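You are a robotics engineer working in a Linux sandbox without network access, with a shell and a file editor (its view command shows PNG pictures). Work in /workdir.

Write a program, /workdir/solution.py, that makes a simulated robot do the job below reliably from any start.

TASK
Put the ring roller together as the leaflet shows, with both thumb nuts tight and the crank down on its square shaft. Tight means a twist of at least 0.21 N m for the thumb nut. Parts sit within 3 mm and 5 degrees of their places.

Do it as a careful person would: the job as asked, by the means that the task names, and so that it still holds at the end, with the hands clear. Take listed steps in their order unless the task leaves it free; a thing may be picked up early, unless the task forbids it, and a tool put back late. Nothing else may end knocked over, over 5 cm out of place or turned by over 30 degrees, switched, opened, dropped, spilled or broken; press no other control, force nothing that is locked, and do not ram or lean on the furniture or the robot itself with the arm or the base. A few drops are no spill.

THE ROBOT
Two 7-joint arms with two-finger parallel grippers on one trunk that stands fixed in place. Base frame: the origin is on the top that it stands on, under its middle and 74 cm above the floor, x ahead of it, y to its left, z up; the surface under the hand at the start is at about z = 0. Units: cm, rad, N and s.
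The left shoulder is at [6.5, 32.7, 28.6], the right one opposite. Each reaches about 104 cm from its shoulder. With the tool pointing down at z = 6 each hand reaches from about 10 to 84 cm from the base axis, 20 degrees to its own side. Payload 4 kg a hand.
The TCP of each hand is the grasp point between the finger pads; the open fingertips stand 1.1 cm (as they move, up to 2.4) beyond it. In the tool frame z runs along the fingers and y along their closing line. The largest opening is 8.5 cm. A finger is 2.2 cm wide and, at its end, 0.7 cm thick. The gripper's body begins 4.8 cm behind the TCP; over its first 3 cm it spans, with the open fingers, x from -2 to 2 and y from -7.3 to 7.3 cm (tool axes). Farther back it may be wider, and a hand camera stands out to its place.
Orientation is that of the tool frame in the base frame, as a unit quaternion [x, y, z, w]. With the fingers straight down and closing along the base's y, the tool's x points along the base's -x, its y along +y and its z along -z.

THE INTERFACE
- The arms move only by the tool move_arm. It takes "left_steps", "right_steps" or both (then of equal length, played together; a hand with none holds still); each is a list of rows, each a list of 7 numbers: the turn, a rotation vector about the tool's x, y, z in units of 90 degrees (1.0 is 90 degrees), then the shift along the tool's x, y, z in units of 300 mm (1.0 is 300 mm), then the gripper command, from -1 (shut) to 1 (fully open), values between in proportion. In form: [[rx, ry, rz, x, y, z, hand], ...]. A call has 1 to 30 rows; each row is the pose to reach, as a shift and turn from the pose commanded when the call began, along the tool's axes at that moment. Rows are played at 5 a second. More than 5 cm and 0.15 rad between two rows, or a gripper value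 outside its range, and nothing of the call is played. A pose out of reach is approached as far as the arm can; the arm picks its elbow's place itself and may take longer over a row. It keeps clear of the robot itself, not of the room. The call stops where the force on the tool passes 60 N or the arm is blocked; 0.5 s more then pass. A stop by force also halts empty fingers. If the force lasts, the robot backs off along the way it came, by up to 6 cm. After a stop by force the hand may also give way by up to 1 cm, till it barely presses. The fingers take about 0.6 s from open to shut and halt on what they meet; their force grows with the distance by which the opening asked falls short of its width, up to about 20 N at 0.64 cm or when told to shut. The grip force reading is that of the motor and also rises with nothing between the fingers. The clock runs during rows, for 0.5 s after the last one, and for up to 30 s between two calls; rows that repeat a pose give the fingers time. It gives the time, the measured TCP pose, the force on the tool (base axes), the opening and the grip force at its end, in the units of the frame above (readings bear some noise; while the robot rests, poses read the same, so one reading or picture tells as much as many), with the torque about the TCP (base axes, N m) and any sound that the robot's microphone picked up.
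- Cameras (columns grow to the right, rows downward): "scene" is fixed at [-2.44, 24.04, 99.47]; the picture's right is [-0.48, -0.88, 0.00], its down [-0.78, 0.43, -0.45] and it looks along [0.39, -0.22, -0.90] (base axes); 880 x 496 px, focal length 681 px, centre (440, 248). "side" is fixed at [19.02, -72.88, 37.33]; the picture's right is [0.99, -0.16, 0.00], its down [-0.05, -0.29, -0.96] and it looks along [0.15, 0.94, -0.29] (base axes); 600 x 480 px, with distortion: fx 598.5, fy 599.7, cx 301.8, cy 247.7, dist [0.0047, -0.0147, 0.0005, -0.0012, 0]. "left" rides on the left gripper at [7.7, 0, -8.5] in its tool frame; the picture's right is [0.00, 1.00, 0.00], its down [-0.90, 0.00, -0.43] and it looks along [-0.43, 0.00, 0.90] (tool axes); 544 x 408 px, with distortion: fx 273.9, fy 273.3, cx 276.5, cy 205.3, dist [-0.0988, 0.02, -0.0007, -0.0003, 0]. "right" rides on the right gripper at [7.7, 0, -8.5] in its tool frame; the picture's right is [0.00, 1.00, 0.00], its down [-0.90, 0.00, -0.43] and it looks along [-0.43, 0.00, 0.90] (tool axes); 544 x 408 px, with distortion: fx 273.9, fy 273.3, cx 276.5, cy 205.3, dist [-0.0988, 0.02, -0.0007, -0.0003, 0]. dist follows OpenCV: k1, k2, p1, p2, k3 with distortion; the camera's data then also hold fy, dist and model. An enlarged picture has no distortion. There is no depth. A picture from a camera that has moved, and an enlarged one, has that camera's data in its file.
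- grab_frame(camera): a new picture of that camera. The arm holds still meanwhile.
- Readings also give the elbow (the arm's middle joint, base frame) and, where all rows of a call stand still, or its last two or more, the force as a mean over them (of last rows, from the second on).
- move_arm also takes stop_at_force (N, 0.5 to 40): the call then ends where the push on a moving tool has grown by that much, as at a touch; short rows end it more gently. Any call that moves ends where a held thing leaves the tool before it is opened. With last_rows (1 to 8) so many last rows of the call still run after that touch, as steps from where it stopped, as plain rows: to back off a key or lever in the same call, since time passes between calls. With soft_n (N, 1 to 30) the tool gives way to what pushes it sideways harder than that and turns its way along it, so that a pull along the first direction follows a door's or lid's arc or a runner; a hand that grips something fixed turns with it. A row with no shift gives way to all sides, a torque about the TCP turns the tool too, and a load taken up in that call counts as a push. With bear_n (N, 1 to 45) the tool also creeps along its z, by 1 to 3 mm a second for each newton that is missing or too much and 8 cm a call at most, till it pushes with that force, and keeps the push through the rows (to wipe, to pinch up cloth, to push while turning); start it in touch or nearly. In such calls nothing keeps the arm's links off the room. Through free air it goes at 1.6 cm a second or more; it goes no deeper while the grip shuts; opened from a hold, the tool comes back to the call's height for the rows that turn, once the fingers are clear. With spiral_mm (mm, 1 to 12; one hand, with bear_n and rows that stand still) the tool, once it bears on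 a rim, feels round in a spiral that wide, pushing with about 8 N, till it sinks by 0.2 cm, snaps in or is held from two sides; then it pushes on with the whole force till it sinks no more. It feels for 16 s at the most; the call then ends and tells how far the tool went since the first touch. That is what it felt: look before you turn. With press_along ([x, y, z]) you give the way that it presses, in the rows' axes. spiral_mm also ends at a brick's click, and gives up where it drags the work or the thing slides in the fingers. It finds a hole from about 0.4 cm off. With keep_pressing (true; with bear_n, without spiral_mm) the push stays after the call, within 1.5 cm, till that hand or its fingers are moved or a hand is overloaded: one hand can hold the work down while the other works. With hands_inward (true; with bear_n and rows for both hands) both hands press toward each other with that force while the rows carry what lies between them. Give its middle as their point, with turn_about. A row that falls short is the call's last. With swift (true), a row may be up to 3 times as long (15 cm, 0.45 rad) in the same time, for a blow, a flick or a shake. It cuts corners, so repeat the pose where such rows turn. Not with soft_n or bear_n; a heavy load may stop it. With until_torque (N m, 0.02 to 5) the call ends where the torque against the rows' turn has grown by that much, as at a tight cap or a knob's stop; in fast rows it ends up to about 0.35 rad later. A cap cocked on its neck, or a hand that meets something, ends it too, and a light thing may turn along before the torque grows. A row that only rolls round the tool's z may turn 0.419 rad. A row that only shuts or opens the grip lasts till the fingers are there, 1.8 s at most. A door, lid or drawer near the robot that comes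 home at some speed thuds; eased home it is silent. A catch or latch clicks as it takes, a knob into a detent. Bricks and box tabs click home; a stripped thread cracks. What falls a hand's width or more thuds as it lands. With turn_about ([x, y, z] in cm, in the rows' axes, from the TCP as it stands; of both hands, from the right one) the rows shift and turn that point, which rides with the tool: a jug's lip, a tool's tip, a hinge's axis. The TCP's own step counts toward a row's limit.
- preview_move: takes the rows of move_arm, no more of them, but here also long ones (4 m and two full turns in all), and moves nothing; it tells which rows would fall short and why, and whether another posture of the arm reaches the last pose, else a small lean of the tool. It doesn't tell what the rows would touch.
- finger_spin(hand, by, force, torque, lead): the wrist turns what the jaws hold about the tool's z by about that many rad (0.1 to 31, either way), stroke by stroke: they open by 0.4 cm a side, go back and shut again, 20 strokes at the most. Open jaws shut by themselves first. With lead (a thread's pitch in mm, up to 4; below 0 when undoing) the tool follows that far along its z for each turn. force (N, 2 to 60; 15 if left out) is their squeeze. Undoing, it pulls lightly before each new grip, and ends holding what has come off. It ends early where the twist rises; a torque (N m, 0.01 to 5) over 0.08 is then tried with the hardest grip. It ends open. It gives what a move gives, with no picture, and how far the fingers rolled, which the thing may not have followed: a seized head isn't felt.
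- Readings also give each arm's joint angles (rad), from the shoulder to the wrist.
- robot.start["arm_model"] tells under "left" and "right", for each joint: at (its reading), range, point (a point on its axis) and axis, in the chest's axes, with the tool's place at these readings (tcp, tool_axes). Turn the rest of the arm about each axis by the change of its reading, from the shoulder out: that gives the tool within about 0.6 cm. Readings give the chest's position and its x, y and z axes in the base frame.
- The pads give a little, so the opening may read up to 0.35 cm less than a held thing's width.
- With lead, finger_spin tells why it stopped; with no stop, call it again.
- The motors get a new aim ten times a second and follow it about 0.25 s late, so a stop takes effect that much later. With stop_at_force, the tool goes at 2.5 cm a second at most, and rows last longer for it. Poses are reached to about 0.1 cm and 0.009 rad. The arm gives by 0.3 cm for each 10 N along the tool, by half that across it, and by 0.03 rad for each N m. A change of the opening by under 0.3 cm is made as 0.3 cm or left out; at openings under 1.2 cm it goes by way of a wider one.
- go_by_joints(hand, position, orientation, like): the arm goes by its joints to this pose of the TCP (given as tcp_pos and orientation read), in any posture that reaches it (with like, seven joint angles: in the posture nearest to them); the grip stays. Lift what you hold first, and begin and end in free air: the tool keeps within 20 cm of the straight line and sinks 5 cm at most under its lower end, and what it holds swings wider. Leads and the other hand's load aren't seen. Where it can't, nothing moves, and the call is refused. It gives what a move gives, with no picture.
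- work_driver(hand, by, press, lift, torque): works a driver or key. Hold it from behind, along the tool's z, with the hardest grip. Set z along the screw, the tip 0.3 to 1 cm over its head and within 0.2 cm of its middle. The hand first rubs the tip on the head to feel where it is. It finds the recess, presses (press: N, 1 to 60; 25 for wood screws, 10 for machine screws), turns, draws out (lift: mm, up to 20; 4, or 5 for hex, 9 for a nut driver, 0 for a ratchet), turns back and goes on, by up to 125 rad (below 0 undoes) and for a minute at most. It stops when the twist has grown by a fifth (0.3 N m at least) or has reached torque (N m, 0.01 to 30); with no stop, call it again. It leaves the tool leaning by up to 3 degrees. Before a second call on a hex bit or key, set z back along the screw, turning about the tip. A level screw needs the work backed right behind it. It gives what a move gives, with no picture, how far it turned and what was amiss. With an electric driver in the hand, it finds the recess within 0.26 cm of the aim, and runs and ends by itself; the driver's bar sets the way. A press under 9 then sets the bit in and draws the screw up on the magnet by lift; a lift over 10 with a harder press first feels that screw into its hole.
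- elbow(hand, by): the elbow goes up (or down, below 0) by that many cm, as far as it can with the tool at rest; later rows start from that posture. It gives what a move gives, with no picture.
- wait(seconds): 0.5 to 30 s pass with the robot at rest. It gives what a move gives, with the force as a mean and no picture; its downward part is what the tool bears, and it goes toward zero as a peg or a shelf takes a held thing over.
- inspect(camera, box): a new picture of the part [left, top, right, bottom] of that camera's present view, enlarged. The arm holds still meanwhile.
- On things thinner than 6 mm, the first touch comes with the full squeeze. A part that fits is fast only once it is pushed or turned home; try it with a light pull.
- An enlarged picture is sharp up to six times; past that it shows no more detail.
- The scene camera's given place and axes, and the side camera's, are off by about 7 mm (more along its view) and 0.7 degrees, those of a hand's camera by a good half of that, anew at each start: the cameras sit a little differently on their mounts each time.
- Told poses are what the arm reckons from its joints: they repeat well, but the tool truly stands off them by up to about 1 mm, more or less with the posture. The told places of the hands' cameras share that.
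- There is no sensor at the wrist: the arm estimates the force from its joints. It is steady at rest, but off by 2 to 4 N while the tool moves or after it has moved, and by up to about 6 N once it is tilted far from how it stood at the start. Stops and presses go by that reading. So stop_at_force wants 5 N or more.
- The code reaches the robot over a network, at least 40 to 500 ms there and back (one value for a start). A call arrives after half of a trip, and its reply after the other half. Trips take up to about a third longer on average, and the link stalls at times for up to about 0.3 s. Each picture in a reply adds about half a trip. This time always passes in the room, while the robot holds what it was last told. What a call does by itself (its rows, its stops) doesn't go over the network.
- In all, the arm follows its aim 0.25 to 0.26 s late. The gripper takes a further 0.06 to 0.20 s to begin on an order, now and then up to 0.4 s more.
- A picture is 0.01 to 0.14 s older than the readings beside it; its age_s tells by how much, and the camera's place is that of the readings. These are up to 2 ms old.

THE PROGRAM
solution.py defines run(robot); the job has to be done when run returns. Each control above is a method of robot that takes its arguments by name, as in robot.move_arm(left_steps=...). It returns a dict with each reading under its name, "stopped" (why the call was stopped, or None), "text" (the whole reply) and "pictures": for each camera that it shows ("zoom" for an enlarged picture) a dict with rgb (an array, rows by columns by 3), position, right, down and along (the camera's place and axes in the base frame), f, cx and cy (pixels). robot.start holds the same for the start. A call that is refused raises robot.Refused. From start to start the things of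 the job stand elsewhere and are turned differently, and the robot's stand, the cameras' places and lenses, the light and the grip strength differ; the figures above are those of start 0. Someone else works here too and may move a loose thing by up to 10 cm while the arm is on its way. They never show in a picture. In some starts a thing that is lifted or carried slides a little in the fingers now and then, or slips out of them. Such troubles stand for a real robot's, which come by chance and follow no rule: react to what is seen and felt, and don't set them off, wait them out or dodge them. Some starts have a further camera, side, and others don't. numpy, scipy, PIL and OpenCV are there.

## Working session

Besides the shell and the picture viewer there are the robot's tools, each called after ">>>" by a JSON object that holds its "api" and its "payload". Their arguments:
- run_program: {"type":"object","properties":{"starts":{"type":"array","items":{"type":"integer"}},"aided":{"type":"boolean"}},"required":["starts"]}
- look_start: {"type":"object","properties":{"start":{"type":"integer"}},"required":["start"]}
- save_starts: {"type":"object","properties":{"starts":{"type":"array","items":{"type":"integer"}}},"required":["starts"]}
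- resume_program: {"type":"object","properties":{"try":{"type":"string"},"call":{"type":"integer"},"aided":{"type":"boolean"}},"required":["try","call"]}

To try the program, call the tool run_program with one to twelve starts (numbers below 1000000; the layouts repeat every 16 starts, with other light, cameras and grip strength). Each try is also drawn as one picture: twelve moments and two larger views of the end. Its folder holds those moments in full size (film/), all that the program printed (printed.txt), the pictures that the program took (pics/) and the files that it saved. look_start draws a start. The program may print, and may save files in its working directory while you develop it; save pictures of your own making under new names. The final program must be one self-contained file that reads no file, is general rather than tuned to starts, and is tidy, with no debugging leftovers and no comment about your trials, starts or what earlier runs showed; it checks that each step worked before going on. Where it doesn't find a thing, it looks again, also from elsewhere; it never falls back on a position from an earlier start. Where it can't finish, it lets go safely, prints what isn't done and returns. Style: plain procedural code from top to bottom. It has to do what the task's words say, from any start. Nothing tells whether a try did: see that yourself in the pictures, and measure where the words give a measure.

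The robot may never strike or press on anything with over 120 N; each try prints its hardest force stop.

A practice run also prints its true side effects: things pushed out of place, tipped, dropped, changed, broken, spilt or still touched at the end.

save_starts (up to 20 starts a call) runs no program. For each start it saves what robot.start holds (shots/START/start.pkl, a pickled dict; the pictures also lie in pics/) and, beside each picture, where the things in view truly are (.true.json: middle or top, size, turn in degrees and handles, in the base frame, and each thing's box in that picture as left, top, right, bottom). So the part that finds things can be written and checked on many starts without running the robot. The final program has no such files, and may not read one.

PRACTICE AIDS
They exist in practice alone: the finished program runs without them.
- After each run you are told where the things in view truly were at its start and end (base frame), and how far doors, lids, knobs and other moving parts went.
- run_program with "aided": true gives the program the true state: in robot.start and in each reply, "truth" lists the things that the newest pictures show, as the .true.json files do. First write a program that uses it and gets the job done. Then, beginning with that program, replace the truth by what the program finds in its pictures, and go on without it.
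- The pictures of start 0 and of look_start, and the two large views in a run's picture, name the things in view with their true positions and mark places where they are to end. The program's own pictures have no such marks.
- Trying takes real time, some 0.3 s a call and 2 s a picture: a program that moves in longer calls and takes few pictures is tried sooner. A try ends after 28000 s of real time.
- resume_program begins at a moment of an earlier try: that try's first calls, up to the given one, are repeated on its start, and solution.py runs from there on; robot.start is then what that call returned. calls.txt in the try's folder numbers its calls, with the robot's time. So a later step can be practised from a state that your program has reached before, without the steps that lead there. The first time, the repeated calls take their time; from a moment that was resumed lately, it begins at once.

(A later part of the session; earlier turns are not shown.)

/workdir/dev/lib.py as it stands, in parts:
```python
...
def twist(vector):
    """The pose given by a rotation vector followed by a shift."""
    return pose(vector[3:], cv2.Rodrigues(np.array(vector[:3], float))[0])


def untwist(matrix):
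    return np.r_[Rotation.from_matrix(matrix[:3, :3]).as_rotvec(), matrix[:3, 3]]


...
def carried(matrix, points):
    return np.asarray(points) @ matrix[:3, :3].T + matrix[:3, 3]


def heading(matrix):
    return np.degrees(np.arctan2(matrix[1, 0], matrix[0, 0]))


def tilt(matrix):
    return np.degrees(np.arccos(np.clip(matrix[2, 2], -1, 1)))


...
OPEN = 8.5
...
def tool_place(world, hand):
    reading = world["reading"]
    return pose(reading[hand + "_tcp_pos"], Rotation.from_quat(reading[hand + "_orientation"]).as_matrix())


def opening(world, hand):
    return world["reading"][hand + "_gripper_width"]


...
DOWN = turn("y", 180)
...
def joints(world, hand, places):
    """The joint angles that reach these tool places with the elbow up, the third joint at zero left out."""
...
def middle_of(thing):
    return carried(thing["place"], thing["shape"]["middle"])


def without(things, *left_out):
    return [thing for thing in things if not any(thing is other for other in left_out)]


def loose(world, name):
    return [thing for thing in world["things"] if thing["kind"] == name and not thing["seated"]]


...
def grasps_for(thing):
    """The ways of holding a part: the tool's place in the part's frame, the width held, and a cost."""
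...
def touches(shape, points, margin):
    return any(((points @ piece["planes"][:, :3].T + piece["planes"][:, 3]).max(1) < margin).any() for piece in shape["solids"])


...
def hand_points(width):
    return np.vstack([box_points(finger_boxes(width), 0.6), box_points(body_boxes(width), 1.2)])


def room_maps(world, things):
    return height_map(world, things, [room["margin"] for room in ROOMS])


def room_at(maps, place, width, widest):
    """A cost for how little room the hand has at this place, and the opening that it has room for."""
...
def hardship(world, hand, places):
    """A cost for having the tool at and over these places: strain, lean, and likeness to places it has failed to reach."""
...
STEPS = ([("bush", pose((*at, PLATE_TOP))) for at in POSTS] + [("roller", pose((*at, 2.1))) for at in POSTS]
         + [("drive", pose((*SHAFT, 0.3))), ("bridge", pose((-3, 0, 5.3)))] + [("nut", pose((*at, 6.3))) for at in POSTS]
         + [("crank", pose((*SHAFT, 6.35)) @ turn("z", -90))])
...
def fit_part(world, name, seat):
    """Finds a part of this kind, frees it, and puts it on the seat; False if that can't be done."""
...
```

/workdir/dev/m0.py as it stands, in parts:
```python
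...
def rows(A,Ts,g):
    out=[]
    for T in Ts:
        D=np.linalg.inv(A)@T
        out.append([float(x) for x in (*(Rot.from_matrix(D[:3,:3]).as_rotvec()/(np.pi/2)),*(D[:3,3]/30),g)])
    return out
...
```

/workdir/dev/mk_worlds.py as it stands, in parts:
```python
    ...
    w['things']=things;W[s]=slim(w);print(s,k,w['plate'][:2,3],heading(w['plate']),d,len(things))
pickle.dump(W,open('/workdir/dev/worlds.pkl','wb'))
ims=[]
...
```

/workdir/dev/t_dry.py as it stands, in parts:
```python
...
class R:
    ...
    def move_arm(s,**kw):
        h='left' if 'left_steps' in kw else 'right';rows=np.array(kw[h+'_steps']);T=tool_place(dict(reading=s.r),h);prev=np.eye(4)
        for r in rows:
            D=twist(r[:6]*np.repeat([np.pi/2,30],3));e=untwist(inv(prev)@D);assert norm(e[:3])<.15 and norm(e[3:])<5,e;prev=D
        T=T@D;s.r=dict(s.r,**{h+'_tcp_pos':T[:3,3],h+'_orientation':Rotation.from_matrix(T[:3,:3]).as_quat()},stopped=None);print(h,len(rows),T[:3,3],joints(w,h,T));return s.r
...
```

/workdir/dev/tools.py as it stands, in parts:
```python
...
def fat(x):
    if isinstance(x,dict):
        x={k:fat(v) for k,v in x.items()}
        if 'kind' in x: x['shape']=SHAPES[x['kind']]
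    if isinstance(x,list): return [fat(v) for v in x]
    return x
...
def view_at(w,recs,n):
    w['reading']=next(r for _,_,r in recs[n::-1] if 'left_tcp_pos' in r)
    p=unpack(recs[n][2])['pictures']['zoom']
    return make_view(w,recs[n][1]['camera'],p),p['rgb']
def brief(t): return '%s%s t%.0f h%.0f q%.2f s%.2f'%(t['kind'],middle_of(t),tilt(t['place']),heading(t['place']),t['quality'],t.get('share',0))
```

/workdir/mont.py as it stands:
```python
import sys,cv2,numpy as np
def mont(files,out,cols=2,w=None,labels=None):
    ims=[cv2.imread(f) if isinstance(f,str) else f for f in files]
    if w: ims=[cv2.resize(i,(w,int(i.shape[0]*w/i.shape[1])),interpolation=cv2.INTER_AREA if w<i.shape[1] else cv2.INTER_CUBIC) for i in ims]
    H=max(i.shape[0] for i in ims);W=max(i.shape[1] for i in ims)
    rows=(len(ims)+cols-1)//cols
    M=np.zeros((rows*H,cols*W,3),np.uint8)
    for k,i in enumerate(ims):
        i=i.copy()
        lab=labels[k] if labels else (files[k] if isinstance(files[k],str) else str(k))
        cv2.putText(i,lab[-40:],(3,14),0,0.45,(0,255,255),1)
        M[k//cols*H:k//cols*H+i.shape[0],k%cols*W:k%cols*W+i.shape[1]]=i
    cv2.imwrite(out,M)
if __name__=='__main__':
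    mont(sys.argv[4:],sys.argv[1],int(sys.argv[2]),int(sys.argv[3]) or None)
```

View /workdir/v/a.png

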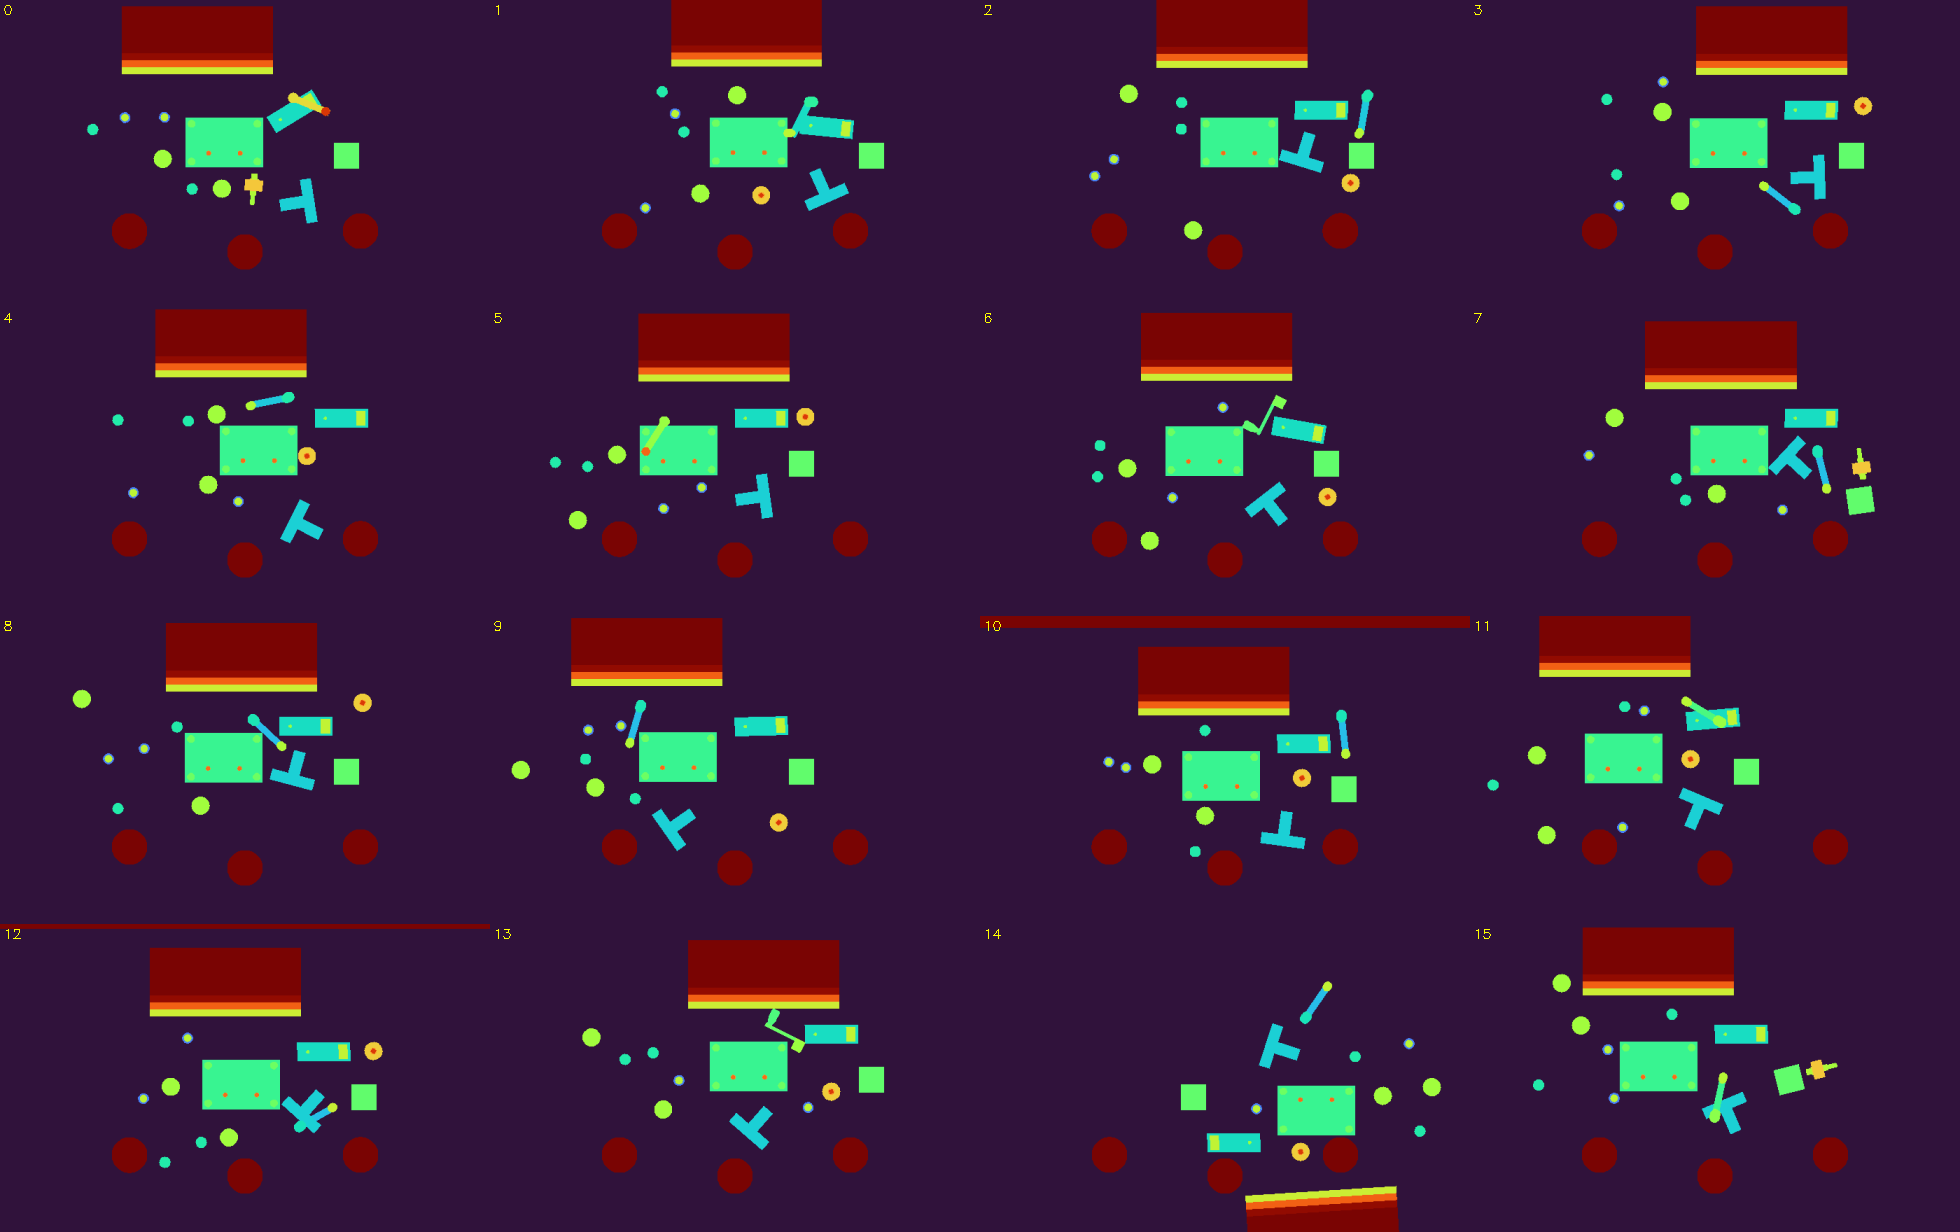

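```bash
cd /workdir && cat > dev/t_logic.py <<'E'
from tools import *
W=pickle.load(open('/workdir/dev/worlds.pkl','rb'))
class Fake:
    def __init__(s,w): s.w=w;s.rows=0;s.bad=[]
    def move_arm(s,**kw):
        w=s.w;h='left' if 'left_steps' in kw else 'right';rows=np.array(kw[h+'_steps']);T=tool_place(w,h);prev=np.eye(4);P=[]
        assert len(rows)<=30
        for r in rows:
            D=twist(r[:6]*np.repeat([np.pi/2,30],3));e=untwist(inv(prev)@D);assert norm(e[:3])<.15 and norm(e[3:])<5,e;prev=D;P.append(T@D)
        J=joints(w,h,P);lim=np.array([2.9,2.1,2.52,3,2.03,3.0])
        if (np.abs(J)>lim).any() or J[:,2].min()<.05: s.bad.append('LIMIT%s'%np.round(J[(np.abs(J)/lim).max(1).argmax()],2))
        s.rows+=len(rows)+2.5;T=P[-1];wd=(rows[-1,6]+1)*4.25
        if wd<.01: wd=s.width
        return dict(w['reading'],**{h+'_tcp_pos':T[:3,3],h+'_orientation':Rotation.from_matrix(T[:3,:3]).as_quat(),h+'_gripper_width':wd},stopped=None)
lib.survey=lambda *a:None;lib.look=lambda *a:None;lib.notice=lambda *a:None;lib.plate_shift=lambda *a:np.eye(4);lib.screw_down=lambda *a:None
def mh(w):
    h=w['held'];h['place']=tool_place(w,h['hand'])@inv(h['grasp']);return True
lib.measure_held=mh
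def cf(w,p): w['things'].append(dict(p,place=p['goal'],seated=True));return True
lib.confirm=cf
co=lib.close_on
def close(w,t,p):
    w['robot'].width=p['width'];aside=norm(p['goal'][:2,3]-w['plate'][:2,3])>7
    J=joints(w,p['hand'],[t['place']@p['grasp'],p['goal']@p['grasp']])
    out.append('%s%s/%s c%.1f t%.0f/%.0f o%.1f%s%s'%(t['kind'],'' if p['cost']<4.5 else np.round(middle_of(t)[:2]).astype(int),p['hand'][0],p['cost'],tilt(t['place']@p['grasp']@DOWN),tilt(p['goal']@p['grasp']@DOWN),p['opening']-p['width'],' w%.1f'%p['width'] if t['kind']=='crank' else '',
       ' ASIDE%s t%.0f'%(np.round(p['goal'][:2,3]).astype(int),tilt(p['goal'])) if aside else ' yaw%.0f'%heading(inv(w['plate'])@p['goal']) if t['kind'] in('crank','drive') else ''))
    return co(w,t,p)
lib.close_on=close
for s in map(int,sys.argv[1:] or range(16)):
    w=fat(W[s]);w['robot']=Fake(w);out=[];t0=time.process_time()
    for name,seat in STEPS:
        if not lib.fit_part(w,name,seat): out.append('FAILED '+name);break
    print(s,'cpu %.0f rows %.0f'%(time.process_time()-t0,w['robot'].rows),' | '.join(out),w['robot'].bad)
E
python dev/t_logic.py
```

```text
0 cpu 10 rows 638 bush/l c2.5 t0/0 o2.0 | bush/l c2.2 t0/0 o2.0 | roller/l c1.0 t0/0 o2.0 | roller/r c0.3 t0/0 o2.0 | drive[18 -2]/r c10.2 t15/75 o2.0 ASIDE[16  6] t0 | drive/r c0.6 t0/0 o2.0 yaw0 | bridge/l c3.1 t0/0 o2.0 | nut/l c1.4 t0/0 o2.0 | nut/r c0.8 t0/0 o2.0 | crank[ 42 -18]/r c8.0 t30/30 o2.0 w2.3 yaw-90 ['LIMIT[ 1.94  0.89  1.05 -0.87  2.23  2.31]']
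1 cpu 8 rows 406 bush/r c3.9 t15/15 o2.0 | bush/r c2.3 t0/0 o2.0 | roller/r c0.1 t0/0 o2.0 | roller/r c0.2 t0/0 o2.0 | drive/r c1.5 t0/0 o2.0 yaw-90 | bridge/l c2.0 t0/0 o2.0 | nut/l c0.9 t0/0 o2.0 | nut/l c0.9 t0/0 o2.0 | FAILED crank []
2 cpu 7 rows 413 bush/r c4.0 t15/15 o2.0 | bush/r c2.6 t0/0 o2.0 | roller/r c2.0 t15/15 o2.0 | roller/l c0.3 t0/0 o2.0 | drive/l c2.0 t0/0 o2.0 yaw0 | bridge/l c1.9 t0/0 o2.0 | nut/l c0.9 t0/0 o2.0 | nut/l c0.9 t0/0 o2.0 | FAILED crank []
3 cpu 7 rows 592 bush/r c3.9 t15/15 o2.0 | bush/r c2.4 t0/0 o2.0 | roller/r c0.2 t0/0 o2.0 | roller/r c0.2 t0/0 o2.0 | drive/r c0.7 t0/0 o2.0 yaw-90 | bridge/l c2.7 t0/0 o2.0 | nut/l c1.0 t0/0 o2.0 | nut/r c1.1 t0/0 o2.0 | crank[ 15 -18]/l c10.6 t31/30 o0.9 w2.3 yaw-90 []
4 cpu 8 rows 538 bush/r c2.1 t0/0 o2.0 | bush/r c2.4 t0/0 o2.0 | roller/r c0.1 t0/0 o2.0 | roller/r c0.3 t0/0 o2.0 | drive/r c1.3 t0/0 o2.0 yaw180 | bridge/l c4.2 t0/0 o0.9 | nut/l c0.9 t0/0 o2.0 | nut/l c1.1 t0/0 o2.0 | crank[45 -7]/r c15.6 t30/30 o0.9 w2.3 yaw-0 []
5 cpu 9 rows 549 bush/r c2.2 t0/0 o2.0 | bush/r c2.1 t0/0 o2.0 | roller[11 45]/r c6.3 t30/30 o0.9 | roller/r c1.8 t0/0 o2.0 | drive/r c0.6 t0/0 o2.0 yaw180 | bridge/r c2.5 t0/0 o2.0 | nut/l c3.2 t0/0 o2.0 | nut[27 42]/l c4.7 t15/15 o2.0 ASIDE[20  4] t0 | nut/l c1.1 t0/0 o2.0 | crank[35 23]/l c8.9 t29/30 o2.0 w2.3 yaw-90 ['LIMIT[ 1.32  1.14  0.    0.45  1.7  -0.9 ]']
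6 cpu 10 rows 622 bush/r c2.1 t0/0 o2.0 | bush/r c2.1 t0/0 o2.0 | roller/r c2.4 t15/15 o2.0 | roller/r c0.3 t0/0 o2.0 | drive/l c0.7 t0/0 o2.0 yaw-90 | bridge/l c2.3 t0/0 o2.0 | nut/l c2.5 t0/0 o2.0 | nut/r c3.1 t15/15 o2.0 ASIDE[24 24] t0 | nut/r c0.9 t0/0 o2.0 | crank[ 42 -11]/l c11.8 t1/90 o0.9 w0.8 yaw-0 []
7 cpu 7 rows 653 bush/l c2.2 t0/0 o2.0 | bush/l c3.8 t15/15 o2.0 | roller/l c0.1 t0/0 o2.0 | roller/l c0.3 t0/0 o2.0 | drive[ 28 -42]/r c9.0 t45/45 o2.0 yaw135 | bridge/l c2.3 t0/0 o2.0 | nut/r c0.8 t0/0 o2.0 | nut/r c0.9 t0/0 o2.0 | crank[ 26 -31]/l c10.2 t34/30 o1.4 w2.3 yaw-135 []
8 cpu 8 rows 442 bush/r c2.4 t0/0 o2.0 | bush/r c4.0 t15/15 o2.0 | roller/r c0.1 t0/0 o2.0 | roller/l c0.4 t0/0 o2.0 | drive/r c0.6 t0/0 o2.0 yaw0 | bridge/r c2.5 t0/0 o2.0 | nut/r c0.9 t0/0 o2.0 | nut/r c2.7 t0/0 o1.4 | FAILED crank ['LIMIT[1.39 1.15 0.   0.   1.99 1.08]', 'LIMIT[1.41 1.16 0.   0.   1.98 1.16]']
9 cpu 8 rows 531 bush/l c3.7 t15/15 o2.0 | bush/l c2.5 t0/0 o2.0 | roller/r c2.1 t15/15 o2.0 | roller/l c0.8 t0/0 o2.0 | drive/l c0.6 t0/0 o2.0 yaw0 | bridge/r c2.4 t0/0 o2.0 | nut/r c0.8 t0/0 o2.0 | nut/l c2.6 t0/0 o2.0 | FAILED crank []
10 cpu 9 rows 596 bush/r c2.3 t0/0 o2.0 | bush/r c3.7 t0/0 o2.0 | roller/r c0.1 t0/0 o2.0 | roller/r c0.3 t0/0 o2.0 | drive/l c0.5 t0/0 o2.0 yaw180 | bridge/l c1.9 t0/0 o2.0 | nut/l c1.2 t0/0 o2.0 | nut/r c3.0 t15/15 o2.0 ASIDE[14 14] t0 | nut/r c0.9 t0/0 o2.0 | crank[ 38 -34]/r c9.6 t32/30 o2.0 w2.3 yaw-90 []
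11 cpu 8 rows 604 bush[12 26]/r c4.6 t15/15 o1.4 | bush/r c2.2 t0/0 o2.0 | roller[ 9 48]/r c5.3 t30/30 o1.4 | roller/l c2.2 t15/15 o2.0 | drive/l c1.0 t0/0 o2.0 yaw90 | bridge/r c2.5 t0/0 o2.0 | nut/l c3.9 t0/0 o2.0 ASIDE[28 10] t0 | nut/r c2.9 t0/0 o2.0 | nut/r c0.9 t0/0 o2.0 | FAILED crank ['LIMIT[ 1.3   1.14  0.    0.37  1.75 -0.42]', 'LIMIT[ 1.32  1.17  0.    0.43  1.65 -0.89]']
12 cpu 12 rows 658 bush/l c2.3 t0/0 o2.0 | bush/r c2.4 t0/0 o2.0 | roller/r c0.2 t0/0 o2.0 | roller/r c0.2 t0/0 o2.0 | drive/r c1.1 t0/0 o2.0 yaw90 | crank[ 17 -20]/r c11.5 t33/33 o2.0 w2.3 ASIDE[24 30] t14 | bridge/l c1.9 t0/0 o2.0 | nut/r c0.8 t0/0 o2.0 | nut/r c3.6 t15/15 o2.0 ASIDE[14 14] t0 | nut/r c0.9 t0/0 o2.0 | crank/r c1.1 t14/0 o2.0 w1.8 yaw-90 []
13 cpu 8 rows 604 bush/l c2.2 t0/0 o2.0 | bush/r c2.3 t0/0 o2.0 | roller/l c0.4 t0/0 o2.0 | roller/r c0.3 t0/0 o2.0 | drive/l c0.5 t0/0 o2.0 yaw-90 | bridge/l c1.9 t0/0 o2.0 | nut/l c2.3 t0/0 o2.0 | nut/l c1.3 t0/0 o2.0 | crank[ 42 -15]/l c12.2 t4/90 o0.9 w0.8 yaw-0 []
14 cpu 10 rows 676 bush[ 38 -53]/l c7.0 t45/45 o2.0 | bush/l c2.2 t0/0 o2.0 | roller/l c3.5 t30/30 o2.0 | roller/r c3.3 t15/15 o2.0 | drive/l c2.0 t15/15 o2.0 yaw180 | bridge/l c2.6 t0/0 o2.0 | nut/r c4.5 t15/15 o2.0 ASIDE[ 30 -24] t0 | nut/r c2.1 t0/0 o2.0 ASIDE[ 34 -20] t0 | nut/l c0.8 t0/0 o2.0 | nut/l c0.8 t0/0 o2.0 | crank[ 50 -26]/r c8.5 t32/30 o2.0 w2.3 yaw-90 []
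15 cpu 5 rows 324 bush/r c3.3 t0/0 o2.0 | bush/r c2.2 t0/0 o2.0 | roller/l c2.2 t15/15 o2.0 | roller/l c0.6 t0/0 o2.0 | drive[ 31 -30]/r c7.8 t45/45 o2.0 yaw150 | FAILED bridge []
```

```bash
cd /workdir && python - <<'E'
import sys; sys.path.insert(0,'dev')
from tools import *
W=pickle.load(open('/workdir/dev/worlds.pkl','rb'))
for s in (2,9,10):
    w=fat(W[s]);t=loose(w,'crank')[0];print(s,brief(t),untwist(t['place'])[3:],t['place'][2,:3])
    maps=room_maps(w,without(w['things'],t))
    for g in grasps_for(t)[30:60:2]:
        T=t['place']@g['tool'];r=room_at(maps,T,g['width'],OPEN)
        print('  ',g['tool'][:3,3],r,touches(t['shape'],carried(g['tool'],hand_points(r[1] or 3)),.3),carried(T,hand_points(1.75))[:,2].min().round(2),hardship(w,'left',T[None]),hardship(w,'right',T[None]))
E
```

```text
2 crank[ 39.36 -39.53   0.59] t15 h170 q0.80 s1.00 [ 44.89 -40.9   -2.  ] [-0.24  0.11  0.96]
   [3.39 0.   3.85] (inf, None) False -1.88 [inf] [0.8]
   [4.   0.   4.01] (inf, None) False -1.85 [inf] [2.42]
   [4.61 0.   3.85] (inf, None) True -2.05 [2.38] [inf]
   [ 4.31 -0.    3.97] (inf, None) False -2.01 [1.79] [inf]
   [3.69 0.   3.97] (inf, None) False -1.64 [inf] [inf]
   [3.14 0.   4.28] (inf, None) False -1.4 [inf] [0.8]
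   [4.   0.   4.51] (inf, None) False -1.37 [inf] [2.37]
   [4.86 0.   4.28] (inf, None) True -1.69 [2.38] [inf]
   [ 4.44 -0.    4.45] (inf, None) False -1.57 [1.76] [inf]
   [3.56 0.   4.45] (inf, None) False -1.15 [inf] [inf]
   [2.99 0.   4.54] (inf, None) False -1.12 [inf] [0.8]
   [4.   0.   4.81] (inf, None) False -1.08 [inf] [2.33]
   [5.01 0.   4.54] (inf, None) True -1.48 [2.38] [inf]
   [ 4.52 -0.    4.74] (inf, None) False -1.31 [1.75] [inf]
   [3.48 0.   4.74] (inf, None) False -0.85 [inf] [inf]
9 crank[41.11 28.45  0.54] t14 h164 q0.80 s1.00 [46.57 26.84 -2.06] [-0.24 -0.    0.97]
   [3.39 0.   3.85] (inf, None) False -1.77 [0.72] [inf]
   [4.   0.   4.01] (inf, None) False -1.74 [1.7] [1.08]
   [4.61 0.   3.85] (inf, None) True -1.94 [inf] [2.47]
   [ 4.31 -0.    3.97] (inf, None) False -1.89 [inf] [1.58]
   [3.69 0.   3.97] (inf, None) False -1.53 [inf] [1.51]
   [3.14 0.   4.28] (inf, None) False -1.29 [0.72] [inf]
   [4.   0.   4.51] (inf, None) False -1.26 [1.66] [1.1]
   [4.86 0.   4.28] (inf, None) True -1.58 [inf] [2.47]
   [ 4.44 -0.    4.45] (inf, None) False -1.46 [inf] [1.59]
   [3.56 0.   4.45] (inf, None) False -1.03 [inf] [1.6]
   [2.99 0.   4.54] (inf, None) False -1.0 [0.72] [inf]
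   [4.   0.   4.81] (inf, None) False -0.96 [1.66] [1.11]
   [5.01 0.   4.54] (inf, None) True -1.36 [inf] [2.48]
   [ 4.52 -0.    4.74] (inf, None) False -1.19 [inf] [1.6]
   [3.48 0.   4.74] (inf, None) False -0.73 [inf] [1.66]
10 crank[ 38.16 -33.85   0.61] t13 h-173 q0.80 s1.00 [ 43.78 -33.23  -2.08] [-0.23  0.01  0.97]
   [3.39 0.   3.85] (inf, None) False -1.75 [inf] [0.76]
   [4.   0.   4.01] (inf, None) False -1.7 [inf] [2.6]
   [4.61 0.   3.85] (inf, None) True -1.91 [2.5] [inf]
   [ 4.31 -0.    3.97] (inf, None) False -1.86 [2.] [inf]
   [3.69 0.   3.97] (inf, None) False -1.52 [inf] [inf]
   [3.14 0.   4.28] (inf, None) False -1.27 [inf] [0.76]
   [4.   0.   4.51] (inf, None) False -1.21 [inf] [2.57]
   [4.86 0.   4.28] (inf, None) True -1.55 [2.49] [inf]
   [ 4.44 -0.    4.45] (inf, None) False -1.42 [2.01] [inf]
   [3.56 0.   4.45] (inf, None) False -1.02 [inf] [inf]
   [2.99 0.   4.54] (inf, None) False -0.99 [inf] [0.76]
   [4.   0.   4.81] (inf, None) False -0.92 [inf] [2.58]
   [5.01 0.   4.54] (inf, None) True -1.33 [2.49] [inf]
   [ 4.52 -0.    4.74] (inf, None) False -1.15 [2.01] [inf]
   [3.48 0.   4.74] (inf, None) False -0.72 [inf] [inf]
```

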